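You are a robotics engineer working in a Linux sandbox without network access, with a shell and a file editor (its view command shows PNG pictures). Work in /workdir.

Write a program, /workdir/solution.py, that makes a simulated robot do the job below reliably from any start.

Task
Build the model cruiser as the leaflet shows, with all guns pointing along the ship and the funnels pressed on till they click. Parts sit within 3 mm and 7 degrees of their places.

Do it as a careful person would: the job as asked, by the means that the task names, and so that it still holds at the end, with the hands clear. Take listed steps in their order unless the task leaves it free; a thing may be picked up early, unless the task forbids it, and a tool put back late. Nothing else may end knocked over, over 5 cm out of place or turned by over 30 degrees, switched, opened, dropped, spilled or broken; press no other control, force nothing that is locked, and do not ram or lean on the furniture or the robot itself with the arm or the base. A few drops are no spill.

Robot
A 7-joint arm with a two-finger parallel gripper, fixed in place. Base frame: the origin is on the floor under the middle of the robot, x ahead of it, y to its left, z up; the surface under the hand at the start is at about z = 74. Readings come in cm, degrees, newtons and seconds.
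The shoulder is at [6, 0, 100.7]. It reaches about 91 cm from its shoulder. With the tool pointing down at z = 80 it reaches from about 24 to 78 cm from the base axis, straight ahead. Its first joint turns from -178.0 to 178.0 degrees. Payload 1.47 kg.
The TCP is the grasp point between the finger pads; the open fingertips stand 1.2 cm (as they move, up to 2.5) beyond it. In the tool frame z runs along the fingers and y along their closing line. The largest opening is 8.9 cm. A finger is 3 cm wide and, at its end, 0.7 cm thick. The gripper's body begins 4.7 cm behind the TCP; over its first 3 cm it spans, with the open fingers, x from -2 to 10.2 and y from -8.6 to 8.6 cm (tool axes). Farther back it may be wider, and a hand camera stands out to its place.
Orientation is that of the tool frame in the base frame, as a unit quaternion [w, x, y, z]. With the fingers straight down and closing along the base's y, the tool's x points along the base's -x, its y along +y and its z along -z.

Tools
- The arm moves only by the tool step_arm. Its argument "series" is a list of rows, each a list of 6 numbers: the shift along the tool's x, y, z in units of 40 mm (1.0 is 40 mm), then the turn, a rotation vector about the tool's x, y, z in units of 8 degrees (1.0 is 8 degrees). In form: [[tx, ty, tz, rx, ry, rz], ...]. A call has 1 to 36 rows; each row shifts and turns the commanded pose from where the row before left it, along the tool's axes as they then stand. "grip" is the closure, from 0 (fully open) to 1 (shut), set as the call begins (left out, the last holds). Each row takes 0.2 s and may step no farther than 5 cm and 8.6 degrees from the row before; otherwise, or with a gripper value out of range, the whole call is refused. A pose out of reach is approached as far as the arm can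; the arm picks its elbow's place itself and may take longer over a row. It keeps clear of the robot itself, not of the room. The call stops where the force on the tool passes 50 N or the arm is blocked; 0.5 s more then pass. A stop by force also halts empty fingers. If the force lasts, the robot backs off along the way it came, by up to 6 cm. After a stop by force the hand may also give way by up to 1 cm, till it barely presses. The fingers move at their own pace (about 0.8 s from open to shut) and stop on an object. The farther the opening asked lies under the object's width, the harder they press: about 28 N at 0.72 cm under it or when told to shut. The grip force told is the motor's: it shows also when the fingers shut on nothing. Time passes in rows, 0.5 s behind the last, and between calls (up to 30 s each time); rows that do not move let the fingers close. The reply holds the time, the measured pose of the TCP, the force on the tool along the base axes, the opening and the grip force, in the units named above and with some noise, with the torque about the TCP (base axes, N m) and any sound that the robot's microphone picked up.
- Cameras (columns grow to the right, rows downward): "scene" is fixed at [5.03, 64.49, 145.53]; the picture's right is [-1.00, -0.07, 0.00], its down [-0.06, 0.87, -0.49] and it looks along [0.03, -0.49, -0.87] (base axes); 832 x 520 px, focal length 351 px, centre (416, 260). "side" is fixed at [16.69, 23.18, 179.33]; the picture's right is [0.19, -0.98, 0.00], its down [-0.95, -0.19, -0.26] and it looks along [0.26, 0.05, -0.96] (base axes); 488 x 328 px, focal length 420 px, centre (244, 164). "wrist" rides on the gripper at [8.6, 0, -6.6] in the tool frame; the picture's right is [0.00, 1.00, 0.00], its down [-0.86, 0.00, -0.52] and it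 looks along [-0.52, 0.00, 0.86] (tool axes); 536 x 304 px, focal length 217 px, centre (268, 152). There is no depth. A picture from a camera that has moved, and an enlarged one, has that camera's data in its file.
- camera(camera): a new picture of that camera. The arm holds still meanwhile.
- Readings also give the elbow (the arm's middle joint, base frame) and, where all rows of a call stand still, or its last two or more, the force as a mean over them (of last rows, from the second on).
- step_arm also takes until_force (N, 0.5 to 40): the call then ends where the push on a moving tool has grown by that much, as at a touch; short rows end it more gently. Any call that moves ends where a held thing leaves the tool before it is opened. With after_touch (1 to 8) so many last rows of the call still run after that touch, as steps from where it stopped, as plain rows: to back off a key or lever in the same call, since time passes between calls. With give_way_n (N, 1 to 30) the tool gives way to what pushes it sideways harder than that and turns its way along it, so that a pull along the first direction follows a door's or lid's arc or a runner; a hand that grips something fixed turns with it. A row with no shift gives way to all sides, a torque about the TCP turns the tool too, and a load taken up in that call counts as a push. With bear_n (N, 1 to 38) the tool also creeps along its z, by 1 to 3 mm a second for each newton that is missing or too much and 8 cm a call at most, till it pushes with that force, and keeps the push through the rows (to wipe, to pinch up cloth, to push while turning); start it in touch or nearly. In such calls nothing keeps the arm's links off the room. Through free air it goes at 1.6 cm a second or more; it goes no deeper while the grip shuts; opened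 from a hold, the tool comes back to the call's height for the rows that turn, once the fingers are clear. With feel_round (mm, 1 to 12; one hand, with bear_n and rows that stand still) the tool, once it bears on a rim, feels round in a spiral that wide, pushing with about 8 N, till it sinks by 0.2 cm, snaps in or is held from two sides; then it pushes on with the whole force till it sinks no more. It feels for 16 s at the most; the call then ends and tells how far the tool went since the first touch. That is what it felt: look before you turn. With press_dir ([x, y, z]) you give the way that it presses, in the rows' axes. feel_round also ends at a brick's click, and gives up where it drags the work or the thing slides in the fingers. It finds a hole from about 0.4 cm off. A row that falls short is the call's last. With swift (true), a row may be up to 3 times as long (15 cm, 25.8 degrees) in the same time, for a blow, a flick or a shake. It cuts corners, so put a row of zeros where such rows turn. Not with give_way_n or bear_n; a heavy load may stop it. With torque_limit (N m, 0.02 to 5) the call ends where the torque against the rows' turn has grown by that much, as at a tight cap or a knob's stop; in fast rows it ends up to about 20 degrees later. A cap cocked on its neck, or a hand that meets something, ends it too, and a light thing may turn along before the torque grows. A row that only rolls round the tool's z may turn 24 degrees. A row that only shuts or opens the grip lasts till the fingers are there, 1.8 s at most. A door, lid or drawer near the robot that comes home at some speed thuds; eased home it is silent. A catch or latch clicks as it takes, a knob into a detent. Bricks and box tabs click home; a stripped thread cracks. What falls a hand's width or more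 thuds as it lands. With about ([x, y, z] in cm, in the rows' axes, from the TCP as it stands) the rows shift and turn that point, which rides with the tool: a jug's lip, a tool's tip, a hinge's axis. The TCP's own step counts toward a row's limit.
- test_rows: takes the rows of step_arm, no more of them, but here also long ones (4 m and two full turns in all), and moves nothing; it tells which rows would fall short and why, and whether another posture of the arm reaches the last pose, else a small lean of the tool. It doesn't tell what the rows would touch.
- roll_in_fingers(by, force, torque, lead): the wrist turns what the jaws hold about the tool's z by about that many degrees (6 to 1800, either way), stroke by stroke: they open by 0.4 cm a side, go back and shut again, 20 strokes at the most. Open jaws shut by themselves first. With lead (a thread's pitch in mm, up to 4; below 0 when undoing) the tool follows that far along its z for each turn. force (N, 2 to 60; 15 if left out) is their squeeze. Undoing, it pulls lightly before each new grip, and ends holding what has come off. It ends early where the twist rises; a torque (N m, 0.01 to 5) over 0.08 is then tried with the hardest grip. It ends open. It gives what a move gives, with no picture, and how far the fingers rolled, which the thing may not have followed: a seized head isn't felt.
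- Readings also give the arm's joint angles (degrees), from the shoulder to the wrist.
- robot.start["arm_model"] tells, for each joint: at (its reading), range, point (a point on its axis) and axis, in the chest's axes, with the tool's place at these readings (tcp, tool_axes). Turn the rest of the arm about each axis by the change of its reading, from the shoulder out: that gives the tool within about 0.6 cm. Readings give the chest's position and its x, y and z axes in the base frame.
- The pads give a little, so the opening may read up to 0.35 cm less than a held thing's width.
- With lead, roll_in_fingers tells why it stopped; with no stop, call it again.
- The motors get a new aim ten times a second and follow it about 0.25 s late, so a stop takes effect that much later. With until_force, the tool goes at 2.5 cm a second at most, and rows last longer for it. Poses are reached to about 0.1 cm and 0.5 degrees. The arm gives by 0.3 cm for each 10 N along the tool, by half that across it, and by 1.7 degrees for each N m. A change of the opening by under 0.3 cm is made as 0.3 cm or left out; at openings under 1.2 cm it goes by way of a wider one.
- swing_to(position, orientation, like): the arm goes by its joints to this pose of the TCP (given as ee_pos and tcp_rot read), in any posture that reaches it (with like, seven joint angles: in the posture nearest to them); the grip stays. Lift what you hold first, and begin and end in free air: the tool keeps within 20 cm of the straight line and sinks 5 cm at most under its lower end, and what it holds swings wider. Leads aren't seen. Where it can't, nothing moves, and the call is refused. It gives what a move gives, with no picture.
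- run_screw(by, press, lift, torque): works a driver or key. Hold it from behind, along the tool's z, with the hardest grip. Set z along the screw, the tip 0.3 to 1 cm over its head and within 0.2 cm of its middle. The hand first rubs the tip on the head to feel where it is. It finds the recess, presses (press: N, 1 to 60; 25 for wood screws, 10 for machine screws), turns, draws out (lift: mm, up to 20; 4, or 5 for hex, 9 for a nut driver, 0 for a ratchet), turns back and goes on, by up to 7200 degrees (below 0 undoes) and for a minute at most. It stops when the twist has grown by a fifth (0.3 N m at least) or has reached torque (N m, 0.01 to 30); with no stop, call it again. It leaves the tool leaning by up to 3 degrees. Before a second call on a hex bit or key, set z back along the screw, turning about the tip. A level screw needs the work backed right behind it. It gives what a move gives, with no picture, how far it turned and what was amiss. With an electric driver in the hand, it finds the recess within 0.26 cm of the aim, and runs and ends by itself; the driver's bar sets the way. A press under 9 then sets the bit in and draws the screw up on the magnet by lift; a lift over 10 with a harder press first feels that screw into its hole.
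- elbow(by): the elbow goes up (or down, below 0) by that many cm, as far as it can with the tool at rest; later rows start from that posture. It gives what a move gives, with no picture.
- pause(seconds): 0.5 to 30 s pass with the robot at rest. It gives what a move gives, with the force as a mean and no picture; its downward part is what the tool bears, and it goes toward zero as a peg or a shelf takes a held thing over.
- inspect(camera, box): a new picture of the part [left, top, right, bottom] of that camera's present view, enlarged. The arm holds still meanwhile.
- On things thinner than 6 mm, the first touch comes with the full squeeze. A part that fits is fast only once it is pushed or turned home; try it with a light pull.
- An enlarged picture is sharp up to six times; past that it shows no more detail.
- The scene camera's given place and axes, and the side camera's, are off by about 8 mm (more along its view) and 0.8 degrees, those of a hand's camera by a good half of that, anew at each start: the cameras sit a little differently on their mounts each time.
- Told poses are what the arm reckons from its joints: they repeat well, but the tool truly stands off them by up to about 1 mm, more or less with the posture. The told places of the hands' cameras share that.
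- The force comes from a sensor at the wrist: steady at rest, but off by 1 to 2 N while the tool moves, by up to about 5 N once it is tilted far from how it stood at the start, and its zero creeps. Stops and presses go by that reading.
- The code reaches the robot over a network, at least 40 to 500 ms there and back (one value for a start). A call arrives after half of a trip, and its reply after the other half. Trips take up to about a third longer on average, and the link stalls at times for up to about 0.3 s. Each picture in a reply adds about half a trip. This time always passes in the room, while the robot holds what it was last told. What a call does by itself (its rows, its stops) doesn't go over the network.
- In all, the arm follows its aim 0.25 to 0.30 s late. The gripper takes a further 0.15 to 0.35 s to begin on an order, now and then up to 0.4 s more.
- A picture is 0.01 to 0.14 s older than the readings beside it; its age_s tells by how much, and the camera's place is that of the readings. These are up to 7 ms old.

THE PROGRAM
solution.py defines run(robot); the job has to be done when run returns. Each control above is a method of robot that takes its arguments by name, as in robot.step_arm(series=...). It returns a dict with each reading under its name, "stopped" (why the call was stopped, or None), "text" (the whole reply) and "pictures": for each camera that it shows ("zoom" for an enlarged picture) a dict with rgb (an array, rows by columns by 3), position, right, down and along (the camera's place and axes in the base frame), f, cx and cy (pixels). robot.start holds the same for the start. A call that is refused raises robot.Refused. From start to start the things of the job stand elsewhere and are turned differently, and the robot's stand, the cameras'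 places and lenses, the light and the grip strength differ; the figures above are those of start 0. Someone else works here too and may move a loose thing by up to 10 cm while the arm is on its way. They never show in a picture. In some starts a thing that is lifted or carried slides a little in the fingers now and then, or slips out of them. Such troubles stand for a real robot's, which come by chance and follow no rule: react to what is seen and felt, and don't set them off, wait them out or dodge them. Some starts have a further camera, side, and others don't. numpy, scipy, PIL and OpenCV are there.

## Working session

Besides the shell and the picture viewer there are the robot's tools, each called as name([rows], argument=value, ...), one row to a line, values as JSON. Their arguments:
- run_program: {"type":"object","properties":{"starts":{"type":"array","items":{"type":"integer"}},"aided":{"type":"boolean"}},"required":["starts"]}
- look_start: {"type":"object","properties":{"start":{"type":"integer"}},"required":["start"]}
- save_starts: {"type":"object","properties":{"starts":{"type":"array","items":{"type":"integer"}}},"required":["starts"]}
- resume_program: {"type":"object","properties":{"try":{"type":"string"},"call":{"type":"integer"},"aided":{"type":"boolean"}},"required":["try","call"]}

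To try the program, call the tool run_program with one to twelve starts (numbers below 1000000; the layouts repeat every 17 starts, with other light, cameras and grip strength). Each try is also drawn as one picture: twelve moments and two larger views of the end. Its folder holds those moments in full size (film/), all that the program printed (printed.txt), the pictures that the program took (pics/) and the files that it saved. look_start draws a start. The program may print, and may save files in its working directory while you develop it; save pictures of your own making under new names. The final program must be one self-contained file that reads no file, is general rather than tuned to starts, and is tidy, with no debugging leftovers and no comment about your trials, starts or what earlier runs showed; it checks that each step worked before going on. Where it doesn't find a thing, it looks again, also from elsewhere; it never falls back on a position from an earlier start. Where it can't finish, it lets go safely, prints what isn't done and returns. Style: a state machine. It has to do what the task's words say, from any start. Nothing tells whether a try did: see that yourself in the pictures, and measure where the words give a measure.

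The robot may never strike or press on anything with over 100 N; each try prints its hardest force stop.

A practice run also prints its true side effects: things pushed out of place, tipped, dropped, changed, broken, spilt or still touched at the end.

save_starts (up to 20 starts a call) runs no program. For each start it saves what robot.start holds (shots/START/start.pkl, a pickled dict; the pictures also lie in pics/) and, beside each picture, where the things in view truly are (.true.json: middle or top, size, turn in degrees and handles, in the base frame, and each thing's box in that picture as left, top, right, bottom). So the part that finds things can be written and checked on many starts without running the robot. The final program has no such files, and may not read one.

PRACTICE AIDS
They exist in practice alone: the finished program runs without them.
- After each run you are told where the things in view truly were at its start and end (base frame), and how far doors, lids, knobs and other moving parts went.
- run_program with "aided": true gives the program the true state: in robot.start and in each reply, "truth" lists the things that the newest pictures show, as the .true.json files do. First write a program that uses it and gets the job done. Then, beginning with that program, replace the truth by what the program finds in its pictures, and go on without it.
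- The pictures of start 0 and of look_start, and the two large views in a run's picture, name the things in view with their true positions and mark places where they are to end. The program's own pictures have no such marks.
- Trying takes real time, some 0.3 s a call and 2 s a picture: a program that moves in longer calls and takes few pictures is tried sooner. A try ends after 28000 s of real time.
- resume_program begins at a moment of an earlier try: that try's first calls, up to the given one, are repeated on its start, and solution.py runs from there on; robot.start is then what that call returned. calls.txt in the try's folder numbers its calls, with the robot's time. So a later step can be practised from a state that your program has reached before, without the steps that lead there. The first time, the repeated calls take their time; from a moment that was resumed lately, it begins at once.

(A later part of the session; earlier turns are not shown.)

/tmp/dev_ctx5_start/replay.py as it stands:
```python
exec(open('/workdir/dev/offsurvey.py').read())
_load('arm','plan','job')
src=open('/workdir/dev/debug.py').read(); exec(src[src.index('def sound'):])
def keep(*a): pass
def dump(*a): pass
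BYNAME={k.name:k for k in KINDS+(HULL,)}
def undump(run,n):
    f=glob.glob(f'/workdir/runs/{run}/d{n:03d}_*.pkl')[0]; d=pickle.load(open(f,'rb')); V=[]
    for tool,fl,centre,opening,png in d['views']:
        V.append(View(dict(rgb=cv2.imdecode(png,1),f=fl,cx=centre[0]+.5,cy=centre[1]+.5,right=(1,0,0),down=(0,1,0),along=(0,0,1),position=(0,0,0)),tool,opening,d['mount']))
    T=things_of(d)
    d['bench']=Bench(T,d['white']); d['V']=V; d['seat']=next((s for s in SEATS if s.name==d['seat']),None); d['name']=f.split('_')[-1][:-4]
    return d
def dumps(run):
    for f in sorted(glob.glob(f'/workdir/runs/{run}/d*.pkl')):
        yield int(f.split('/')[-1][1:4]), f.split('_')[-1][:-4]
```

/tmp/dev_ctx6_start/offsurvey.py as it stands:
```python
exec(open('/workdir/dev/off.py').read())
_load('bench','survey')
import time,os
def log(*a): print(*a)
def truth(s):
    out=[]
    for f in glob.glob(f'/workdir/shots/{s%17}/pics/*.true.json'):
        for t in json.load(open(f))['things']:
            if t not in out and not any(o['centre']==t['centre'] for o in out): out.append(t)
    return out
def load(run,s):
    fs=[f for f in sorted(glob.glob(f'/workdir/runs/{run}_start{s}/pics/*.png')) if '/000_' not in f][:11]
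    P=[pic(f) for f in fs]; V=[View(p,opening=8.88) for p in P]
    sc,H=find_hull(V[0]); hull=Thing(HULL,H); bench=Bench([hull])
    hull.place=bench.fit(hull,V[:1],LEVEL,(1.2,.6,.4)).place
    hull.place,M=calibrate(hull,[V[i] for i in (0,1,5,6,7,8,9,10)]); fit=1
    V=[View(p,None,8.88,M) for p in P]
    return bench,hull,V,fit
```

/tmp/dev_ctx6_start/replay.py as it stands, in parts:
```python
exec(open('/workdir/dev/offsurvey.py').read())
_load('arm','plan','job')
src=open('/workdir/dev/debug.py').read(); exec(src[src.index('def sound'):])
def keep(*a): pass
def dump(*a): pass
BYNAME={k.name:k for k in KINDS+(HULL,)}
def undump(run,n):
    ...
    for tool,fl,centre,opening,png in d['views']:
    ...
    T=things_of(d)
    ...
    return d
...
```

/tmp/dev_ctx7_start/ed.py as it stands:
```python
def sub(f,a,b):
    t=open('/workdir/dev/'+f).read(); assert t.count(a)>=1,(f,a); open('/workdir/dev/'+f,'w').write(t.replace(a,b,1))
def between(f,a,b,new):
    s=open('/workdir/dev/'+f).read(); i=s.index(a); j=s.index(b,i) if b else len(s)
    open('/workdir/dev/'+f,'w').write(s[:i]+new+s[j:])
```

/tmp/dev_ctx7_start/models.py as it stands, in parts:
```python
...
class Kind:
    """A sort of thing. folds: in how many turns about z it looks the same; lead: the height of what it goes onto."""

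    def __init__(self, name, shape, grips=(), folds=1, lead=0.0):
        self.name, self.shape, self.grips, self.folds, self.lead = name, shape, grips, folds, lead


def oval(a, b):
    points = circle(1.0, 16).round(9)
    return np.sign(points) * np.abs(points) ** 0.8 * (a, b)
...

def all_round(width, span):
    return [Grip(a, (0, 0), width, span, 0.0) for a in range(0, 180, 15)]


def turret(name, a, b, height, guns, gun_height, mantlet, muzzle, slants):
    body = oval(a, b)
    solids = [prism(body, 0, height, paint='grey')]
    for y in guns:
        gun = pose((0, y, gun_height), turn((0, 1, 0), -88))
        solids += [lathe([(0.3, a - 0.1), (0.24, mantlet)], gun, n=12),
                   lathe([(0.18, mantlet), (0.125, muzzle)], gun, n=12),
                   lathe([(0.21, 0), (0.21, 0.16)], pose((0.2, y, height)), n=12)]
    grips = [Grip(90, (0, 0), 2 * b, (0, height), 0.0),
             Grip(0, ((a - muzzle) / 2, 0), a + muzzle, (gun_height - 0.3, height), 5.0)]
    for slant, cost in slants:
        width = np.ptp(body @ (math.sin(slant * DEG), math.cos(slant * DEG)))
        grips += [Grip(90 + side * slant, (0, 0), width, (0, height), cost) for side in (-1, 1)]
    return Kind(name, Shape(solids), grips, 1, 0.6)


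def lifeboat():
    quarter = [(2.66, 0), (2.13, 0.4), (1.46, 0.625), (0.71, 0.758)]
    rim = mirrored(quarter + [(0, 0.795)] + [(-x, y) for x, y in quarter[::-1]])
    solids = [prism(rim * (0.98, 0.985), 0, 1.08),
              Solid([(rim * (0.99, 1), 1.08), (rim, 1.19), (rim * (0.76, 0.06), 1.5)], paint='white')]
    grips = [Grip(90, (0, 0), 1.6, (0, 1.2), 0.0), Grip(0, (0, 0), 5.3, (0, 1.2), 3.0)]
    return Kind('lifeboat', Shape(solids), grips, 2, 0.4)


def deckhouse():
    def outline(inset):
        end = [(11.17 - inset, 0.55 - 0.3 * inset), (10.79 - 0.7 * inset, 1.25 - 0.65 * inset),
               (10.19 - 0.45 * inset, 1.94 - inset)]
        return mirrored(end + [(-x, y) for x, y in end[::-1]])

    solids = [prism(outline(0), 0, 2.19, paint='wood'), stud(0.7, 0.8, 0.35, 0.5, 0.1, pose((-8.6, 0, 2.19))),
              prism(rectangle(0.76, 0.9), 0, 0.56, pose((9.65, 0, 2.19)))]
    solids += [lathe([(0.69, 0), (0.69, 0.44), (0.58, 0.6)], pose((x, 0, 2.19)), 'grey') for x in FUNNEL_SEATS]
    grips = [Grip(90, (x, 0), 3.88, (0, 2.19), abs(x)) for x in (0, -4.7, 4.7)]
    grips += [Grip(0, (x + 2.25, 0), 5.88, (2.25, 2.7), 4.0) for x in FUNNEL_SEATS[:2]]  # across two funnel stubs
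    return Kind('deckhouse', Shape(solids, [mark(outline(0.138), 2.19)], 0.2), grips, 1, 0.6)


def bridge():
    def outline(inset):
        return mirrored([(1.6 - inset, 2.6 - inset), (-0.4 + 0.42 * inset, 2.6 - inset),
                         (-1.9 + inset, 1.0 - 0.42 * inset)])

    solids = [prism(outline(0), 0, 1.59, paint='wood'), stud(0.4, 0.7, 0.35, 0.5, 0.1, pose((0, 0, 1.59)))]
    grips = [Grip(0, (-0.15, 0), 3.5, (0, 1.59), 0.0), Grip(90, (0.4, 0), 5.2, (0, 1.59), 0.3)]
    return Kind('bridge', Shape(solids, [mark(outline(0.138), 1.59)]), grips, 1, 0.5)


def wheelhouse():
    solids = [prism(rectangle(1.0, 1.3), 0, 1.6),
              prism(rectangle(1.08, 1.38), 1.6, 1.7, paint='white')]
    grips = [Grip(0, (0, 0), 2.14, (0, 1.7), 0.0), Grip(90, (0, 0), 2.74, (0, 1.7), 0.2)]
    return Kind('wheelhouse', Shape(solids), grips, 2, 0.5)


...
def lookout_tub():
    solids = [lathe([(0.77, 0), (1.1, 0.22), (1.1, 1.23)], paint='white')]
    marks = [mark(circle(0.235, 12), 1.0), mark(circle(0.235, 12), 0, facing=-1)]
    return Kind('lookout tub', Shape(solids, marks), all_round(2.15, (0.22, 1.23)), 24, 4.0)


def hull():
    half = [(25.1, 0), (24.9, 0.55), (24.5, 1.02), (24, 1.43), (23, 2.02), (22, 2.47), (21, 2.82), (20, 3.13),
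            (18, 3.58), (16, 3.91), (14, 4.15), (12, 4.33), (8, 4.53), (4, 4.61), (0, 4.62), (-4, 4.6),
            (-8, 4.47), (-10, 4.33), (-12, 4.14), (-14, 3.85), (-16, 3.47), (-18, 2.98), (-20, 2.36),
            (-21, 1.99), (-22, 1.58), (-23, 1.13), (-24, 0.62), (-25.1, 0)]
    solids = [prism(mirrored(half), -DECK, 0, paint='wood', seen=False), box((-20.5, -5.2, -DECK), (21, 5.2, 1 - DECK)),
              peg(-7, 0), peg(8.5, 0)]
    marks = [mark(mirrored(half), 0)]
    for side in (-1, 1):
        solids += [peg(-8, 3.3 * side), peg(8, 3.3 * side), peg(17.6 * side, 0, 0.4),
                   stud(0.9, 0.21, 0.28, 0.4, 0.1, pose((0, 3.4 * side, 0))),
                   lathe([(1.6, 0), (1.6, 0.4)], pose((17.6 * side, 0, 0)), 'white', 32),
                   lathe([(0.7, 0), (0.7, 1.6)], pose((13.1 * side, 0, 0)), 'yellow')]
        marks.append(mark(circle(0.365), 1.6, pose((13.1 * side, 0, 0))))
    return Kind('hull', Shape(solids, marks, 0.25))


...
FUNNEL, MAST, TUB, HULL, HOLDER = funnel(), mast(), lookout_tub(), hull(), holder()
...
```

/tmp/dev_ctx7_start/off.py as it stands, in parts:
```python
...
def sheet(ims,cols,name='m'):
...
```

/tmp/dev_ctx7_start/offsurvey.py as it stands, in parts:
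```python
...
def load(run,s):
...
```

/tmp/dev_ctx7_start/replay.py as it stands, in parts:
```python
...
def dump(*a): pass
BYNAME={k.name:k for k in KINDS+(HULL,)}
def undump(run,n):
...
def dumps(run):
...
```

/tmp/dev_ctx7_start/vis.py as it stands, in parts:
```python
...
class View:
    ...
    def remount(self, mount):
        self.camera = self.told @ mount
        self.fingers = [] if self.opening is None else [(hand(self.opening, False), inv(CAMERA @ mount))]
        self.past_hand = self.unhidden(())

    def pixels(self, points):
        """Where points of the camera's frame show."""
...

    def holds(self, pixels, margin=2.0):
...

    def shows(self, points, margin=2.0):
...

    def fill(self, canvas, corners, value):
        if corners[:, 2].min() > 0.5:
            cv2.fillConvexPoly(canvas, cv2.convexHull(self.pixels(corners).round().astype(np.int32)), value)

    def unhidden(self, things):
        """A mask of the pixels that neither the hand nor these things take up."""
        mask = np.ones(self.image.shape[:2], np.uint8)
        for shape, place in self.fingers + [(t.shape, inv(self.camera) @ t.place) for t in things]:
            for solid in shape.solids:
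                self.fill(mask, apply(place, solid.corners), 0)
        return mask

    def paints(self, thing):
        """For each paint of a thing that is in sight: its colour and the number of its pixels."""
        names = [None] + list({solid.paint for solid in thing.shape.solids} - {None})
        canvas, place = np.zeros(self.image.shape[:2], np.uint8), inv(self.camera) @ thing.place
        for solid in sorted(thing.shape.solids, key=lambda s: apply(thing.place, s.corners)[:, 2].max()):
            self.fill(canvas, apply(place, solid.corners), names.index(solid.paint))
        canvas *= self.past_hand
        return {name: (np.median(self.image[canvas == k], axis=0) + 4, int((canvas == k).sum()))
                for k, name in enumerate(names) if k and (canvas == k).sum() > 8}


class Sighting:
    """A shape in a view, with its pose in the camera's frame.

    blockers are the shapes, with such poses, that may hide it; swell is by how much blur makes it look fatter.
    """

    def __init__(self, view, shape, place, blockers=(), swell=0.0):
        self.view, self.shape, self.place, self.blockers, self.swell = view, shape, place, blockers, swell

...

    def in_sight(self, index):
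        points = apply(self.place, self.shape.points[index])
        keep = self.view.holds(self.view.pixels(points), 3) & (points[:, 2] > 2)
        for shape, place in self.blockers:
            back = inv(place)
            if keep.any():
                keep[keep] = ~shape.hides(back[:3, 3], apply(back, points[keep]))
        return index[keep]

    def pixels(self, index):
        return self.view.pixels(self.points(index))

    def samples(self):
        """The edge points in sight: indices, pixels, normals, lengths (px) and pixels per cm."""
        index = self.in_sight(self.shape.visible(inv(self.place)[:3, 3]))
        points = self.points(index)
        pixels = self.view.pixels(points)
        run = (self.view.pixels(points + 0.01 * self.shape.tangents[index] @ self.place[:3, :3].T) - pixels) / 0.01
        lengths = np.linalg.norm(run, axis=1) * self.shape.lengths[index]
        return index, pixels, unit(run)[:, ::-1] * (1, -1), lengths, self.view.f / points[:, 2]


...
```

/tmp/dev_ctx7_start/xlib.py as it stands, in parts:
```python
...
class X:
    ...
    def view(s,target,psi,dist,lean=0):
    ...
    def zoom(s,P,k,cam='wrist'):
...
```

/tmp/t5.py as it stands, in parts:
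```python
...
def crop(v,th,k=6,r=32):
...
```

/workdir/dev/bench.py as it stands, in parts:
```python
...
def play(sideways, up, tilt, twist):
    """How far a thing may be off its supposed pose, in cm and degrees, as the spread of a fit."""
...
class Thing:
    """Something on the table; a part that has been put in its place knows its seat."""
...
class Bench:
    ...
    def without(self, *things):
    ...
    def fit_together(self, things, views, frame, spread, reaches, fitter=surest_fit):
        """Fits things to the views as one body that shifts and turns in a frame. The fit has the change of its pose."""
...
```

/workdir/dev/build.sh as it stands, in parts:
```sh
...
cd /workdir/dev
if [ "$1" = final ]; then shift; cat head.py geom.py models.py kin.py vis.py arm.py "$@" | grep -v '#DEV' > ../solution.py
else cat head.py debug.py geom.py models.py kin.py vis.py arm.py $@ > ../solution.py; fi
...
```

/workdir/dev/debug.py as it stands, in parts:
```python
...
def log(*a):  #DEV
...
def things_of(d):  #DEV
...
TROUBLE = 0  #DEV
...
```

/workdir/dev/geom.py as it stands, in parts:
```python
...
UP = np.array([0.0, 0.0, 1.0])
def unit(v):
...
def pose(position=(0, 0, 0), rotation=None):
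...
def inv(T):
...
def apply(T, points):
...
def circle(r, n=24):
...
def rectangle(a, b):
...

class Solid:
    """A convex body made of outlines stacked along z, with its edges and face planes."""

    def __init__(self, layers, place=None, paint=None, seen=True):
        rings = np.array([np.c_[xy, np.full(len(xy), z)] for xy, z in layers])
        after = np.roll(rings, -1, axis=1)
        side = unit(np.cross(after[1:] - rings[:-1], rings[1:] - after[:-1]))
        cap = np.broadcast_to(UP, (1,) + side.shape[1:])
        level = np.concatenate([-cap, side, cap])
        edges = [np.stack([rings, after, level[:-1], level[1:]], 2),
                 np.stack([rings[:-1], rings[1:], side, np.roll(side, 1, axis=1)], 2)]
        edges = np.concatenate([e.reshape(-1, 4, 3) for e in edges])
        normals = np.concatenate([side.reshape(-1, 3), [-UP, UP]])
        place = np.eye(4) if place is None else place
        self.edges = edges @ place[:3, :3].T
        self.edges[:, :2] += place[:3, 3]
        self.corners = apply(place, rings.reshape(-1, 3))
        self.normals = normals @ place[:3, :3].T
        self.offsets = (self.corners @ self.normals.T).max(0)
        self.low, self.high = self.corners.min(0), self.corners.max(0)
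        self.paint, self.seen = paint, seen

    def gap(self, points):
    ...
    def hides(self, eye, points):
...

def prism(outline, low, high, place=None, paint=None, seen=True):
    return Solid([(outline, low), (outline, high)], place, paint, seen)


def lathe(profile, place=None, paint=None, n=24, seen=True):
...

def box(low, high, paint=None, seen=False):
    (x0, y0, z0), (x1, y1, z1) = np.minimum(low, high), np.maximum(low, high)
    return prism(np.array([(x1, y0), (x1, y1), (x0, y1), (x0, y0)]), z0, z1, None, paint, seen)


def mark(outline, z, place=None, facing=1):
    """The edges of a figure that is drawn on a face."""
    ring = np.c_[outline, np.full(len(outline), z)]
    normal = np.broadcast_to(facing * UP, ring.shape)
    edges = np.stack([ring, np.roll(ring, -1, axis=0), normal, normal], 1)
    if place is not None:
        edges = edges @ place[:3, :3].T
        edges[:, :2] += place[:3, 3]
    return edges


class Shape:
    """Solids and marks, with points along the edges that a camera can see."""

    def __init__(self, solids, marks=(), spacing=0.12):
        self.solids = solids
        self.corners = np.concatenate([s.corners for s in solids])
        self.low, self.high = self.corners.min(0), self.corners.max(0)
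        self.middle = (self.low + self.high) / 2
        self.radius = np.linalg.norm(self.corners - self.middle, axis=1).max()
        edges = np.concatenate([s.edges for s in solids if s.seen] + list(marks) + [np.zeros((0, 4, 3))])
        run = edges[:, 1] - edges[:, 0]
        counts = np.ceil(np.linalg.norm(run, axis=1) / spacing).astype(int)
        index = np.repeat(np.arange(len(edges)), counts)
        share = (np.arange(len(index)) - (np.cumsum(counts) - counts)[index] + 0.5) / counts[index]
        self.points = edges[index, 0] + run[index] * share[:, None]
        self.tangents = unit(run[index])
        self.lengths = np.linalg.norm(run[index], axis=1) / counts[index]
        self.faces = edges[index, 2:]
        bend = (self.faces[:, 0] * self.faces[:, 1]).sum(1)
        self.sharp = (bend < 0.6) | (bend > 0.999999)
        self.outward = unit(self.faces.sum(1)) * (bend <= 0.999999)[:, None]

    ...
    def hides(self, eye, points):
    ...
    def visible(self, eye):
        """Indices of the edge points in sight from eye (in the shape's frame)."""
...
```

```bash
cd /workdir; dev/tl 028_start44 | grep -v SLID | cut -c1-125 | uniq | awk 'NR<=78'
```

```text
TROUBLE fore small turret, port 29 40 [49.36 44.24 85.52]
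DROPPED small turret CARRY [40.97 54.91 85.62] 
search c89 d3 FOUND small turret 0.722 0.75 2.346 [55.82 35.18 74.64] [-0.01 0.01 1. ]
PLAN small turret cost 0.2 [19.05 50.29 74.83] True seen 0.755 0.8 check ok
PLAN small turret cost 5.5 [30.27 56.49 74.86] True seen 0.762 0.871
TROUBLE fore small turret, starboard 28 34 [44.36 59.34 87.09]
DROPPED small turret CARRY [45.76 59.48 85.54] 
search c133 d7 FOUND small turret 0.817 0.894 3.5 [41.58 56.59 81.63] [ 0.01 -0.02 -1. ]
PLAN small turret cost 6.9 [81.29 29.83 74.8 ] False seen 0.902 0.937
PLAN small turret cost 14.1 [55.82 35.18 74.64] False seen 0.679 0.715
PLAN small turret cost 3.1 [46.97 25. 74.81] False seen 0.747 0.801
PLAN small turret cost 3.1 [46.97 25. 74.81] False seen 0.788 0.87
PLAN small turret cost 3.1 [46.97 25. 74.81] False seen 0.788 0.855
PLAN small turret cost 3.1 [46.97 25. 74.81] False seen 0.791 0.871
PLAN small turret cost 3.1 [46.97 25. 74.81] False seen 0.779 0.862
PLAN small turret cost 3.1 [46.97 25. 74.81] False seen 0.774 0.854
GIVEN UP fore small turret, starboard
PLAN small turret cost 0.8 [46.97 25. 74.81] False seen 0.801 0.883
PLAN small turret cost 0.8 [46.97 25. 74.81] False seen 0.791 0.869
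PLAN small turret cost 0.8 [46.97 25. 74.81] False seen 0.784 0.865
PLAN small turret cost 0.8 [46.97 25. 74.81] False seen 0.789 0.861
PLAN small turret cost 0.8 [46.97 25. 74.81] False seen 0.798 0.878
PLAN small turret cost 0.8 [46.97 25. 74.81] False seen 0.803 0.883
PLAN small turret cost 0.8 [46.97 25. 74.81] False seen 0.793 0.874
PLAN small turret cost 0.8 [46.97 25. 74.81] False seen 0.793 0.871
PLAN small turret cost 0.8 [46.97 25. 74.81] False seen 0.79 0.871
GIVEN UP aft small turret, port
PLAN small turret cost 1.6 [46.97 25. 74.81] False seen 0.787 0.869
PLAN small turret cost 1.6 [46.97 25. 74.81] False seen 0.792 0.87
PLAN small turret cost 1.6 [46.97 25. 74.81] False seen 0.781 0.86
PLAN small turret cost 1.6 [46.97 25. 74.81] False seen 0.791 0.867
PLAN small turret cost 1.6 [46.97 25. 74.81] False seen 0.789 0.87
PLAN small turret cost 1.6 [46.97 25. 74.81] False seen 0.786 0.863
PLAN small turret cost 1.6 [46.97 25. 74.81] False seen 0.799 0.873
PLAN small turret cost 1.6 [46.97 25. 74.81] False seen 0.795 0.877
PLAN small turret cost 1.6 [46.97 25. 74.81] False seen 0.793 0.869
GIVEN UP aft small turret, starboard
PLAN lifeboat cost 0.4 [51.29 21.8 74.72] True seen 0.598 0.92
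TROUBLE port lifeboat 16 20 [49.42 41.96 85.33]
DROPPED lifeboat CARRY [47.16 48.3 85.31] 
search c577 d34 FOUND lifeboat 0.524 0.854 2.086 [47.36 42.3 74.71] [-0.02 1. 0.08]
PLAN lifeboat cost 4.6 [43.94 43.5 74.75] True seen 0.131 0.22
search c601 d36 FOUND lifeboat 0.948 0.978 2.709 [43.44 43.7 74.76] [-0. 0. 1.]
PLAN lifeboat cost 6.5 [43.44 43.7 74.76] True seen 0.764 0.92 check ok
PLAN deckhouse cost 16.5 [42.86 37.88 75.48] False seen 0.807 0.907
search c643 d40
GONE lifeboat [47.36 42.3 74.71] FOUND deckhouse 0.821 0.854 6.296 [40.16 37.9 75.32] [-0. -0. 1.]
search c646 d41 FOUND lifeboat 0.552 0.878 2.198 [46.89 43.38 74.77] [0.04 1. 0.02]
PLAN deckhouse cost 19.7 [40.16 37.9 75.32] False seen 0.836 0.872
search c668 d42
GONE funnel [35.25 32.13 75.27]
GONE lifeboat [46.89 43.38 74.77] FOUND deckhouse 0.561 0.609 3.13 [44. 33.5 75.42] [-0. 0. 1.] FOUND funnel 0.889 0.926 3.07
search c671 d43 FOUND lifeboat 0.619 0.859 2.847 [44.23 45.07 74.76] [0.03 1. 0.07]
PLAN lifeboat cost 8.8 [44.23 45.07 74.76] False seen 0.332 0.826
search c696 d44
search c705 d45 FOUND lifeboat 0.506 0.506 0.988 [34.87 67. 81.77] [-0.01 0.01 -1. ]
PLAN lifeboat cost 1.3 [34.87 67. 81.77] False seen 0.141 0.352
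search c732 d46 FOUND lifeboat 0.561 0.629 1.589 [53.78 67.46 74.76] [0.07 1. 0. ]
GIVEN UP starboard lifeboat
PLAN twin turret cost 1.2 [58.04 24.24 74.85] True seen 0.792 0.841
TROUBLE fore twin turret 20 39 [50.61 43.17 87.35]
DROPPED twin turret CARRY [36.24 64.54 86.15] 
search c755 d47 FOUND twin turret 0.577 0.825 1.667 [50.45 46.23 81.8 ] [-0. -0.01 1. ]
PLAN twin turret cost 3.3 [50.45 46.23 81.8 ] True seen 0.704 0.774 check ok
PLAN twin turret cost 0.4 [22.56 42.15 74.91] True seen 0.751 0.794 check ok
PLAN deckhouse cost 4.9 [44. 33.5 75.42] True seen 0.407 0.498
search c826 d56 FOUND deckhouse 0.534 0.587 2.827 [43.87 33.75 75.36] [-0. 0. 1.]
PLAN deckhouse cost 4.9 [43.87 33.75 75.36] True seen 0.395 0.48
search c835 d57 FOUND deckhouse 0.563 0.607 3.171 [43.97 33.53 75.42] [-0. 0. 1.]
PLAN deckhouse cost 4.9 [43.97 33.53 75.42] True seen 0.421 0.506
TROUBLE deckhouse 24 29 [46.1 46.93 86.93]
DROPPED deckhouse CARRY [49.68 50.56 86.95] 
search c850 d58 FOUND deckhouse 0.676 0.771 7.347 [43.79 39.29 75.3 ] [-0. 0.12 0.99]
PLAN deckhouse cost 8.2 [43.79 39.29 75.3 ] False seen 0.65 0.789
PLAN deckhouse cost 4.0 [37.18 37.81 75.39] True seen 0.757 0.847
DROPPED deckhouse LOWER [49.6 50.79 83.42] 
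search c905
NOT THERE [ -1.5 -5.66 -11.92 0.37 0.96 -125.16] [[ 51.58 42.81 0. 46 d65
```

```bash
cd /workdir; dev/tl 028_start47 | grep -v SLID | cut -c1-125 | uniq | awk 'NR<=55'; python3 - <<'EOF'
import pickle
d=pickle.load(open('/workdir/runs/028_start42/d135_search.pkl','rb'))
print([t for t in d['truth'][0] if 'bridge' in str(t)] if isinstance(d['truth'][0],list) else d['truth'][0])
EOF
```

```text
TROUBLE aft small turret, port 14 22 [29.29 48.52 85.55]
DROPPED small turret CARRY [48.36 40.06 85.64] 
search c114 d8
search c123 d9
search c143 d10
search c161 d11
search c181 d12
PLAN small turret cost 0.6 [31.23 36.7 74.75] True seen 0.715 0.798 check ok
GIVEN UP aft small turret, starboard
PLAN lifeboat cost 0.9 [33.07 30.64 74.71] True seen 0.742 0.919
TROUBLE port lifeboat 14 21 [38.26 39.51 85.42]
DROPPED lifeboat CARRY [41.79 46.42 85.4 ] 
search c238 d17
search c249 d18
search c267 d19
search c287 d20 FOUND lifeboat 0.558 0.558 1.38 [ 9.97 46.07 74.75] [ 0. 0.08 -1. ]
search c307 d21
PLAN lifeboat cost 4.8 [41.57 64.55 74.74] True seen 0.607 0.874 check ok
PLAN twin turret cost 1.4 [14.7 46.88 74.89] False seen 0.792 0.844
PLAN lifeboat cost 0.6 [ 9.97 46.07 74.75] False seen 0.152 0.379
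search c376 d28
search c385 d29 FOUND lifeboat 0.452 0.619 1.23 [51.64 35.27 81.47] [-0.08 0.98 -0.16]
search c405 d30
search c423 d31
search c443 d32
PLAN deckhouse cost 4.0 [34.7 43.48 75.4 ] False seen 0.723 0.8
MISSED [-0. 0.04 1.04]
search c469 d33
search c472 d34
search c481 d35
search c501 d36
search c519 d37
search c539 d38
PLAN deckhouse cost 5.3 [34.71 43.47 75.36] False seen 0.79 0.845
MISSED [ 0.06 -0.1 1.04]
search c567 d39
search c570 d40
search c579 d41
search c599 d42
search c617 d43
GONE lifeboat [51.64 35.27 81.47] FOUND lifeboat 0.449 0.502 0.752 [37.14 82.71 74.7 ] [-0.08 -0.09 0.99]
search c637 d44
PLAN bridge cost 4.6 [29.82 76.21 75.03] False seen 0.917 0.969
GIVEN UP starboard lifeboat
PLAN twin turret cost 0.2 [53.02 24.74 74.9 ] True seen 0.792 0.857
TROUBLE fore twin turret 11 23 [49.87 37.24 86.11]
DROPPED twin turret CARRY [30.66 62.47 86.14] 
search c685 d46
GONE lifeboat [37.14 82.71 74.7 ] FOUND lifeboat 0.451 0.527 1.098 [37.95 76.15 74.99] [-0.01 -0.07 1. ] FOUND small turret 0
search c694 d47 FOUND twin turret 0.733 0.774 4.699 [50.96 31.32 74.84] [-0.01 0. 1. ]
PLAN twin turret cost 0.6 [28.76 33.54 74.92] True seen 0.814 0.835 check ok
PLAN twin turret cost 5.1 [50.96 31.32 74.84] True seen 0.823 0.91
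TROUBLE aft twin turret 4 10 [50.91 31.25 85.06]
DROPPED twin turret CARRY [57.86 35.23 86.09] 
search c758 d54 FOUND twin turret 0.801 0.829 4.871 [53.39 30. 74.81] [-0.02 -0.01 -1. ]
[{'name': 'bridge', 'centre': [46.7, 22.9, 75.7], 'size': [3.5, 5.2, 2.1], 'yaw': -124.0, 'tilt': 90, 'foot_top_z': [74.0, 77.5]}]
```

```bash
cd /workdir; cat > /tmp/lab.py <<'EOF'
import pickle,glob,numpy as np,collections
exec(open('/workdir/dev/replay.py').read())
import sys
cases=[]
for run in sys.argv[1:]:
    seen=[]
    for f in sorted(glob.glob(f'/workdir/runs/{run}/d*_search.pkl')):
        d=pickle.load(open(f,'rb')); n=int(f.split('/')[-1][1:4])
        T=things_of(d); H=[t for t in T if t.kind is HULL][0].place
        tr={}
        for k,L in enumerate(d['truth']):
            for t in L or ():
                if t['name'] in BYNAME: tr.setdefault((t['name'],tuple(t['centre'])),[t,0])[1]+=1
        for (name,c),(t,cnt) in tr.items():
            if not any(x.kind.name==name and np.linalg.norm(x.middle-c)<1.2 for x in T):
                key=(name,tuple(np.round(c)))
                s=[x for x in seen if x[0]==name and np.linalg.norm(np.array(x[1])-c)<.5]
                if not s: seen.append([name,c,t,[],apply(inv(H),c)]); s=[seen[-1]]
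                s[0][3].append(f'{n}({cnt}/{len(d["views"])})')
    for name,c,t,ds,loc in seen: print(run[-2:],name,c,'tilt',t.get('tilt',0),'hull',loc.round(1),' '.join(ds[:5]))
EOF
python3 /tmp/lab.py 028_start42 028_start43 028_start44 028_start47
```

```text
42 small turret (28.3, -5.1, 74.7) tilt 0 hull [  8.3 -27.5  -6.3] 7(1/1)
42 lifeboat (36.0, 27.7, 74.8) tilt 89 hull [-24.5 -19.8  -6.2] 14(3/3) 15(6/6) 16(6/6) 17(6/6) 18(6/6)
42 twin turret (52.5, 16.5, 81.9) tilt 0 hull [-13.3  -3.3   0.9] 30(3/3)
42 twin turret (57.4, -8.2, 81.9) tilt 10 hull [11.4  1.6  0.9] 120(3/3)
42 deckhouse (46.1, -3.4, 75.4) tilt 0 hull [ 6.6 -9.7 -5.6] 128(3/3)
42 bridge (46.7, 22.9, 75.7) tilt 90 hull [-19.7  -9.1  -5.3] 135(3/3) 136(6/6) 142(3/3) 143(6/6) 155(3/3)
42 lifeboat (36.7, 26.5, 74.8) tilt 89 hull [-23.3 -19.1  -6.2] 142(3/3) 143(6/6)
42 lifeboat (33.6, 26.3, 74.8) tilt 89 hull [-23.1 -22.2  -6.2] 155(3/3) 159(3/3) 160(6/6) 161(6/6) 166(3/3)
42 bridge (43.5, 22.2, 75.7) tilt 90 hull [-18.8 -12.3  -5.3] 166(3/3) 167(6/6) 168(6/6) 169(6/6) 170(6/6)
42 mast (47.1, -7.2, 75.1) tilt 82 hull [10.5 -8.7 -5.9] 182(3/3)
43 mast (58.1, 17.4, 80.5) tilt 0 hull [ 32.  -12.3  -0.5] 1(6/6)
43 mast (62.5, 19.3, 80.5) tilt 0 hull [33.7 -7.8 -0.5] 1(6/6)
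43 small turret (39.0, 56.6, 81.8) tilt 90 hull [-9.3  1.8  0.8] 5(3/3)
43 small turret (26.5, 40.5, 74.8) tilt 90 hull [ -6.7 -18.4  -6.2] 7(3/3)
43 small turret (60.2, 44.0, 74.7) tilt 0 hull [14.6  8.  -6.3] 11(3/3)
43 lifeboat (56.4, 46.2, 74.8) tilt 89 hull [10.4  6.8 -6.2] 28(3/3)
43 lifeboat (15.5, 54.8, 74.8) tilt 89 hull [-24.6 -16.1  -6.2] 32(3/3) 33(6/6) 34(6/6) 35(1/1) 42(3/3)
43 deckhouse (43.1, 49.4, 83.4) tilt 45 hull [-1.3 -0.3  2.4] 42(3/3)
43 mast (46.1, 56.1, 74.4) tilt 90 hull [-3.9  6.5 -6.6] 48(3/3)
44 mast (66.1, 16.3, 80.5) tilt 0 hull [ 36.2 -12.   -0.5] 1(6/6)
44 mast (67.9, 20.7, 80.5) tilt 0 hull [34.3 -7.7 -0.5] 1(6/6)
44 small turret (55.8, 35.3, 74.7) tilt 180 hull [15.4 -6.2 -6.3] 3(3/3)
44 small turret (41.6, 56.6, 81.8) tilt 180 hull [-9.8 -1.6  0.8] 7(3/3) 66(6/6) 67(6/6) 68(6/6) 69(6/6)
44 lifeboat (47.4, 42.3, 74.8) tilt 89 hull [ 4.5 -7.4 -6.2] 34(3/3)
44 lifeboat (43.4, 43.6, 74.7) tilt 0 hull [ 0.8 -9.4 -6.3] 36(1/1)
44 deckhouse (40.1, 37.8, 75.4) tilt 0 hull [  2.7 -15.8  -5.6] 40(1/1)
44 lifeboat (46.9, 43.3, 74.8) tilt 89 hull [ 3.4 -7.1 -6.2] 41(3/3)
44 lifeboat (44.3, 45.0, 74.8) tilt 89 hull [ 0.4 -7.8 -6.2] 42(1/1) 43(3/3)
44 deckhouse (42.9, 35.3, 76.5) tilt 14 hull [  6.4 -15.5  -4.5] 42(1/1) 43(3/3) 44(3/3) 45(6/6) 46(3/3)
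44 lifeboat (23.3, 54.6, 74.8) tilt 89 hull [-21.1 -16.2  -6.2] 44(3/3) 45(6/6) 46(3/3) 47(3/3) 56(1/1)
44 twin turret (50.4, 46.1, 81.8) tilt 0 hull [ 3.8 -2.6  0.8] 47(3/3)
44 deckhouse (43.9, 39.4, 75.4) tilt 0 hull [  4.1 -11.9  -5.6] 58(3/3)
44 deckhouse (49.6, 50.3, 83.3) tilt 5 hull [ 0.3 -0.3  2.3] 65(2/2)
44 deckhouse (50.5, 51.2, 82.8) tilt 2 hull [0.2 1.  1.8] 75(3/3)
44 lookout tub (53.6, 20.3, 74.6) tilt 0 hull [ 24.6 -18.2  -6.4] 125(3/3)
47 mast (59.2, 16.6, 80.5) tilt 0 hull [ 33.4 -12.2  -0.5] 1(6/6)
47 mast (62.2, 20.4, 80.5) tilt 0 hull [32.8 -7.4 -0.5] 1(6/6)
47 small turret (33.3, 47.6, 76.9) tilt 0 hull [-6.9 -8.6 -4.1] 8(3/3) 9(6/6) 10(6/6) 11(6/6) 12(6/6)
47 lifeboat (38.6, 44.1, 74.8) tilt 89 hull [-0.7 -7.3 -6.2] 17(3/3) 18(6/6) 19(6/6) 20(6/6) 21(6/6)
47 twin turret (50.9, 31.3, 74.8) tilt 0 hull [17.1 -7.7 -6.2] 46(3/3) 47(6/6)
47 twin turret (53.4, 30.0, 74.8) tilt 0 hull [19.8 -6.8 -6.2] 54(3/3)
47 twin turret (32.9, 29.2, 74.8) tilt 0 hull [  5.9 -21.9  -6.2] 58(3/3)
47 small turret (26.5, 34.9, 76.9) tilt 0 hull [ -2.7 -22.4  -4.1] 77(3/3)
47 lifeboat (39.1, 43.9, 74.8) tilt 89 hull [-0.2 -7.1 -6.2] 77(3/3)
47 lookout tub (20.3, 67.4, 74.6) tilt 180 hull [-30.1  -3.8  -6.4] 77(3/3)
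```

```bash
cd /workdir; cat > /tmp/crop.py <<'EOF'
exec(open('/workdir/dev/replay.py').read())
import sys
def crops(run,n,c,half=3.5,size=170,most=3):
    d=undump(run,n); out=[]
    V=sorted([v for v in d['V'] if v.shows(np.array(c),10)],key=lambda v:np.linalg.norm(v.camera[:3,3]-c))[:most]
    for v in V:
        p=apply(inv(v.camera),c); u=v.pixels(p); r=half*v.f/p[2]
        M=np.array([[2*r/size,0,u[0]-r],[0,2*r/size,u[1]-r]])
        out.append(cv2.warpAffine(v.raw[:,:,::-1].copy(),M,(size,size),flags=cv2.INTER_CUBIC|cv2.WARP_INVERSE_MAP))
    return out+[np.zeros((size,size,3),'u1')]*(most-len(out))
if __name__=='__main__':
    L=[('028_start42',14,(36,27.7,74.8),3.5),('028_start42',135,(46.7,22.9,75.7),3.5),('028_start43',42,(43.1,49.4,83.4),12),('028_start47',8,(33.3,47.6,76.9),3.5),('028_start44',3,(55.8,35.3,74.7),3.5),('028_start44',7,(41.6,56.6,81.8),3.5),('028_start43',32,(15.5,54.8,74.8),3.5),('028_start47',17,(38.6,44.1,74.8),3.5),('028_start47',77,(20.3,67.4,74.6),2.5),('028_start42',182,(47.1,-7.2,75.1),7)]
    sheet([im for r,n,c,h in L for im in crops(r,n,c,h)],6)
EOF
python3 /tmp/crop.py
```

```text
(no output)
```

View /workdir/v/m.png

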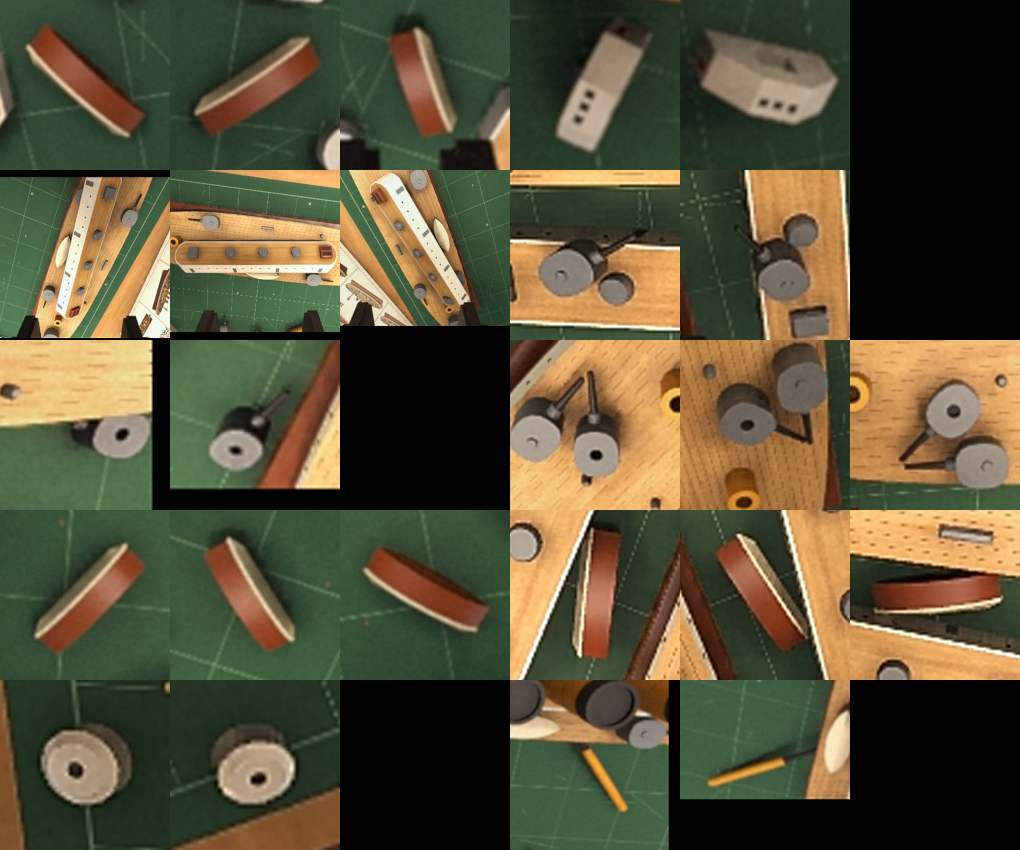

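```bash
cd /workdir
for r in 004 005 007; do ls -d runs/${r}* ; ls runs/${r}*/pics/*zoom.png | wc -l; done; python3 - <<'EOF'
import glob,cv2,numpy as np
fs=sorted(glob.glob('/workdir/runs/007*/pics/*zoom.png'))+sorted(glob.glob('/workdir/runs/005*/pics/*zoom.png'))
ims=[]
for k,f in enumerate(fs[:56]):
    im=cv2.imread(f); im=cv2.resize(im,(150,94)); cv2.putText(im,str(k),(2,12),0,.4,(0,0,255),1); ims.append(im)
while len(ims)%8: ims.append(ims[0]*0)
cv2.imwrite('/workdir/v/m.png',np.vstack([np.hstack(ims[i:i+8]) for i in range(0,len(ims),8)]))
EOF
```

```text
runs/004_start0
27
runs/005_start0
25
runs/007_start0
42
```

View /workdir/v/m.png

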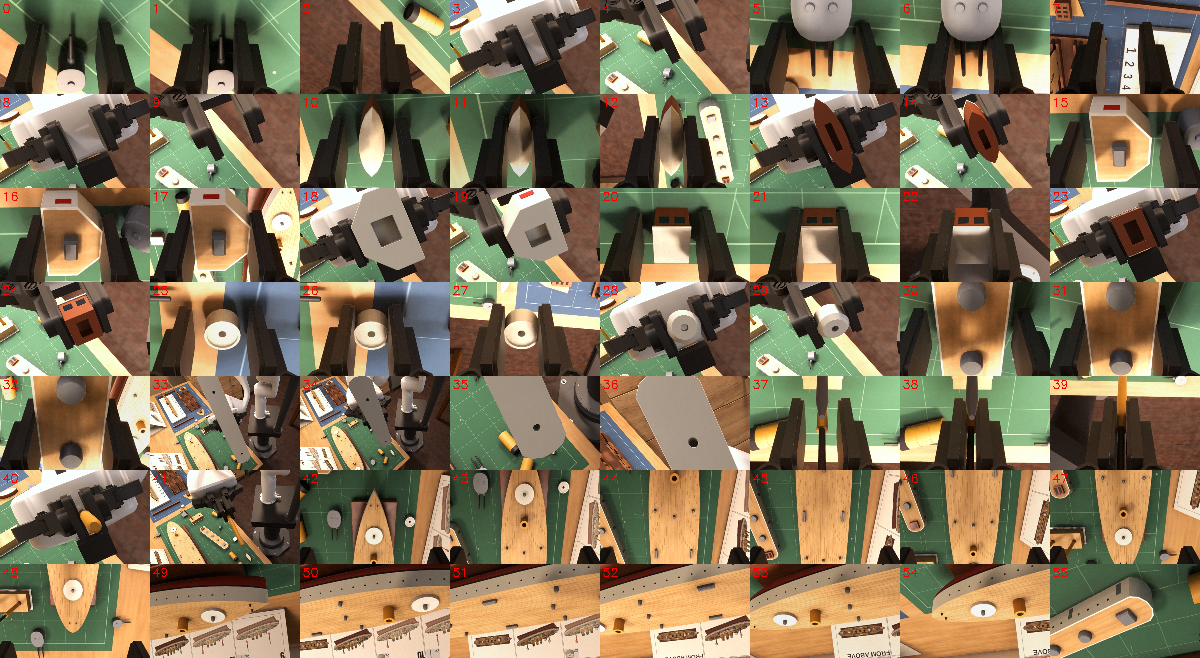

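```bash
cd /workdir; cat > /tmp/e.py <<'EOF'
exec(open('/workdir/dev/ed.py').read())
sub('geom.py','''class Solid:
    """A convex body made of outlines stacked along z, with its edges and face planes."""

    def __init__(self, layers, place=None, paint=None, seen=True):''','''# A painted piece of surface: points on it, and for each its outward normal times the area that it stands for.
Patch = collections.namedtuple('Patch', 'paint points faces')
# A figure on a face: its edges, and its inside as a patch.
Mark = collections.namedtuple('Mark', 'edges patch')


def level_patch(paint, ring, facing, place, shares=(0.55, 0.8)):
    middle = ring.mean(0)
    points = np.concatenate([middle + share * (ring - middle) for share in shares])
    area = np.linalg.norm(np.cross(ring, np.roll(ring, -1, axis=0)).sum(0)) / 2
    return Patch(paint, apply(place, points), np.tile(place[:3, 2] * facing * area / len(points), (len(points), 1)))


class Solid:
    """A convex body made of outlines stacked along z, with its edges and face planes; its top may differ in paint."""

    def __init__(self, layers, place=None, paint=None, seen=True, top=None):''')
sub('geom.py','''        self.paint, self.seen = paint, seen
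''','''        self.seen = seen
        walls = np.concatenate([((1 - up) * (share * rings + (1 - share) * after)[:-1]
                                 + up * (share * rings + (1 - share) * after)[1:]).reshape(-1, 3)
                                for share, up in ((0.2, 0.3), (0.5, 0.7), (0.8, 0.3))])
        faces = np.tile(np.cross(after[1:] - rings[:-1], rings[1:] - after[:-1]).reshape(-1, 3) / 6, (3, 1))
        self.patches = [Patch(paint, apply(place, walls), faces @ place[:3, :3].T),
                        level_patch(paint, rings[0], -1, place), level_patch(top or paint, rings[-1], 1, place)]
''')
sub('geom.py','''def prism(outline, low, high, place=None, paint=None, seen=True):
    return Solid([(outline, low), (outline, high)], place, paint, seen)''','''def prism(outline, low, high, place=None, paint=None, seen=True, top=None):
    return Solid([(outline, low), (outline, high)], place, paint, seen, top)''')
sub('geom.py','''def box(low, high, paint=None, seen=False):''','''def box(low, high):''')
sub('geom.py','''z0, z1, None, paint, seen)''','''z0, z1, seen=False)''')
between('geom.py','def mark(outline','class Shape:','''def mark(outline, z, place=np.eye(4), facing=1, paint=None):
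    ring = np.c_[outline, np.full(len(outline), z)]
    normal = np.broadcast_to(facing * UP, ring.shape)
    edges = np.stack([ring, np.roll(ring, -1, axis=0), normal, normal], 1) @ place[:3, :3].T
    edges[:, :2] += place[:3, 3]
    return Mark(edges, level_patch(paint, ring, facing, place, (0.3,)))


''')
sub('geom.py','''+ list(marks) + [np.zeros((0, 4, 3))])''','''+ [m.edges for m in marks] + [np.zeros((0, 4, 3))])''')
sub('geom.py','''        run = edges[:, 1] - edges[:, 0]
''','''        self.patches = [p for p in [p for s in solids for p in s.patches] + [m.patch for m in marks] if p.paint]
        run = edges[:, 1] - edges[:, 0]
''')
between('vis.py','''    def paints(self, thing):''','''class Sighting:''','''    def paints(self, thing, others=()):
        """(paint, colour, area in pixels, how far it faces upward) for each patch of a thing that is in sight."""
        shape, sighting = thing.shape, self.sighting(thing.shape, thing.place, others)
        points, faces = (np.concatenate([patch[k] for patch in shape.patches]) for k in (1, 2))
        which = np.repeat(np.arange(len(shape.patches)), [len(patch.points) for patch in shape.patches])
        eye, seen = inv(sighting.place)[:3, 3], apply(sighting.place, points)
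        areas = (faces * unit(eye - points)).sum(1)
        keep = areas > 0.25 * np.linalg.norm(faces, axis=1)
        keep[keep] = ~shape.hides(eye, points[keep]) & sighting.unblocked(seen[keep])
        colours, areas = self.colours(self.pixels(seen)) + 4, areas * (self.f / seen[:, 2]) ** 2
        found = [(patch.paint, keep & (which == k)) for k, patch in enumerate(shape.patches)]
        return [(paint, np.median(colours[own], axis=0), areas[own].sum(), np.median(unit(faces[own]) @ thing.place[2, :3]))
                for paint, own in found if areas[own].sum() > 8]


''')
between('vis.py','''    def in_sight(self, index):''','''    def pixels(self, index):''','''    def unblocked(self, points):
        """Which points of the camera's frame are in the picture, with no blocker before them."""
        keep = self.view.holds(self.view.pixels(points), 3) & (points[:, 2] > 2)
        for shape, place in self.blockers:
            back = inv(place)
            if keep.any():
                keep[keep] = ~shape.hides(back[:3, 3], apply(back, points[keep]))
        return keep

''')
sub('vis.py','''        index = self.in_sight(self.shape.visible(inv(self.place)[:3, 3]))
''','''        index = self.shape.visible(inv(self.place)[:3, 3])
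        index = index[self.unblocked(apply(self.place, self.shape.points[index]))]
''')
sub('vis.py','''        self.past_hand = self.unhidden(())
''','')
between('vis.py','''    def fill(self''','''    def unhidden''','')
sub('vis.py','''            for solid in shape.solids:
                self.fill(mask, apply(place, solid.corners), 0)''','''            for corners in (apply(place, solid.corners) for solid in shape.solids):
                if corners[:, 2].min() > 0.5:
                    cv2.fillConvexPoly(mask, cv2.convexHull(self.pixels(corners).round().astype(np.int32)), 0)''')
sub('models.py','''lathe([(0.3, a - 0.1), (0.24, mantlet)], gun, n=12),
                   lathe([(0.18, mantlet), (0.125, muzzle)], gun, n=12),
                   lathe([(0.21, 0), (0.21, 0.16)], pose((0.2, y, height)), n=12)]''','''lathe([(0.3, a - 0.1), (0.24, mantlet)], gun, n=12),
                   lathe([(0.18, mantlet), (0.125, muzzle)], gun, 'black', 12),
                   lathe([(0.21, 0), (0.21, 0.16)], pose((0.2, y, height)), 'grey', 12)]''')
sub('models.py','''    return Kind(name, Shape(solids), grips, 1, 0.6)''','''    return Kind(name, Shape(solids, [hole(circle(0.28, 12))]), grips, 1, 0.6, (0, 90, 270))''')
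sub('models.py','''def all_round(''','''def hole(outline):
    return mark(outline, 0, facing=-1, paint='dark')


def all_round(''')
sub('models.py','''0, 1.08),
''','''0, 1.08, paint='red'),
''')
sub('models.py','''Kind('lifeboat', Shape(solids), grips, 2, 0.4)''','''Kind('lifeboat', Shape(solids, [hole(rectangle(0.95, 0.25))]), grips, 2, 0.4, (90,))''')
sub('models.py','''prism(outline(0), 0, 2.19, paint='wood')''','''prism(outline(0), 0, 2.19, paint='pale', top='wood')''')
sub('models.py','''    return Kind('deckhouse', Shape(solids, [mark(outline(0.138), 2.19)], 0.2), grips, 1, 0.6)''','''    marks = [mark(outline(0.138), 2.19)] + [hole(circle(0.28, 12) + (x, 0)) for x in (-7, 8.5)]
    return Kind('deckhouse', Shape(solids, marks, 0.2), grips, 1, 0.6, (90, 270))''')
sub('models.py','''prism(outline(0), 0, 1.59, paint='wood')''','''prism(outline(0), 0, 1.59, paint='pale', top='wood')''')
sub('models.py','''    return Kind('bridge', Shape(solids, [mark(outline(0.138), 1.59)]), grips, 1, 0.5)''','''    marks = [mark(outline(0.138), 1.59), mark(rectangle(0.73, 0.83), 0, facing=-1)]
    return Kind('bridge', Shape(solids, marks), grips, 1, 0.5, (0, 90, 137, 180, 223, 270))''')
sub('models.py','''prism(rectangle(1.0, 1.3), 0, 1.6),''','''prism(rectangle(1.0, 1.3), 0, 1.6, paint='red'),''')
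sub('models.py','''Kind('wheelhouse', Shape(solids), grips, 2, 0.5)''','''Kind('wheelhouse', Shape(solids, [hole(rectangle(0.43, 0.73))]), grips, 2, 0.5, (0, 90))''')
sub('models.py','''    marks = [mark(circle(0.235, 12), 1.0), mark(circle(0.235, 12), 0, facing=-1)]''','''    marks = [mark(circle(0.235, 12), 1.0, paint='dark'), hole(circle(0.235, 12))]''')
sub('models.py','''    """A sort of thing. folds: in how many turns about z it looks the same; lead: the height of what it goes onto."""

    def __init__(self, name, shape, grips=(), folds=1, lead=0.0):
        self.name, self.shape, self.grips, self.folds, self.lead = name, shape, grips, folds, lead''','''    """A sort of thing.

    folds: in how many turns about z it looks the same; lead: the height of what it goes onto;
    sides: the headings of the sides on which it can lie.
    """

    def __init__(self, name, shape, grips=(), folds=1, lead=0.0, sides=(0,)):
        self.name, self.shape, self.grips, self.folds, self.lead, self.sides = name, shape, grips, folds, lead, sides''')
sub('models.py',"mark(circle(0.365), 1.6, pose((13.1 * side, 0, 0)))","mark(circle(0.365), 1.6, pose((13.1 * side, 0, 0)))")
EOF
python3 /tmp/e.py; cat > /tmp/col.py <<'EOF'
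exec(open('/workdir/dev/replay.py').read())
import collections,random
random.seed(1)
rows=[]
for run in sorted(glob.glob('/workdir/runs/02[578]_*')):
    run=run.split('/')[-1]
    D=[n for n,name in dumps(run) if name in('search','inspect','check')]
    if run.startswith('028'): D=D[:25]
    for n in random.sample(D,min(len(D),12)):
        d=undump(run,n); b=d['bench']
        for v in d['V'][:3]:
            for t in b.things:
                if t.kind.name=='obstacle' or not v.shows(t.middle,10): continue
                if t.kind is not HULL:
                    f=b.fit_together([t],[v],pose(t.middle),play(.1,.1,1,2),(.2,.1),Fit)
                    if f.match<.65 or f.length<2: continue
                    t2=Thing(t.kind,f.change@t.place)
                else: t2=t
                for paint,c,a,up in v.paints(t2,b.without(t).things):
                    r,g,bl=np.log(c/b.white); rows.append((t.kind.name,paint,up,a,(r+g+bl)/3,r-g,bl-g,run))
pickle.dump(rows,open('/tmp/col.pkl','wb'))
G=collections.defaultdict(list)
for r in rows: G[(r[1],r[0],'up' if r[2]>.5 else 'side')].append(r[3:7])
for k in sorted(G):
    A=np.array(G[k]); A=A[A[:,0]>25]
    if len(A)>5: print('%-34s n%4d'%(' '.join(k),len(A)),*[np.percentile(A[:,j],(2,50,98)).round(2) for j in (1,2,3)])
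EOF
time python3 /tmp/col.py
```

```text
Traceback (most recent call last):
  File "/tmp/col.py", line 10, in <module>
    d=undump(run,n); b=d['bench']
  File "<string>", line 11, in undump
  File "<string>", line 40, in things_of
  File "bench", line 26, in obstacle
    if len(A)>5: print('%-34s n%4d'%(' '.join(k),len(A)),*[np.percentile(A[:,j],(2,50,98)).round(2) for j in (1,2,3)])
                                  ^^^^^^^^^^^^^
  File "geom", line 167, in __init__
AttributeError: 'Solid' object has no attribute 'patches'

real	0m1.020s
user	0m0.922s
sys	0m0.158s
```

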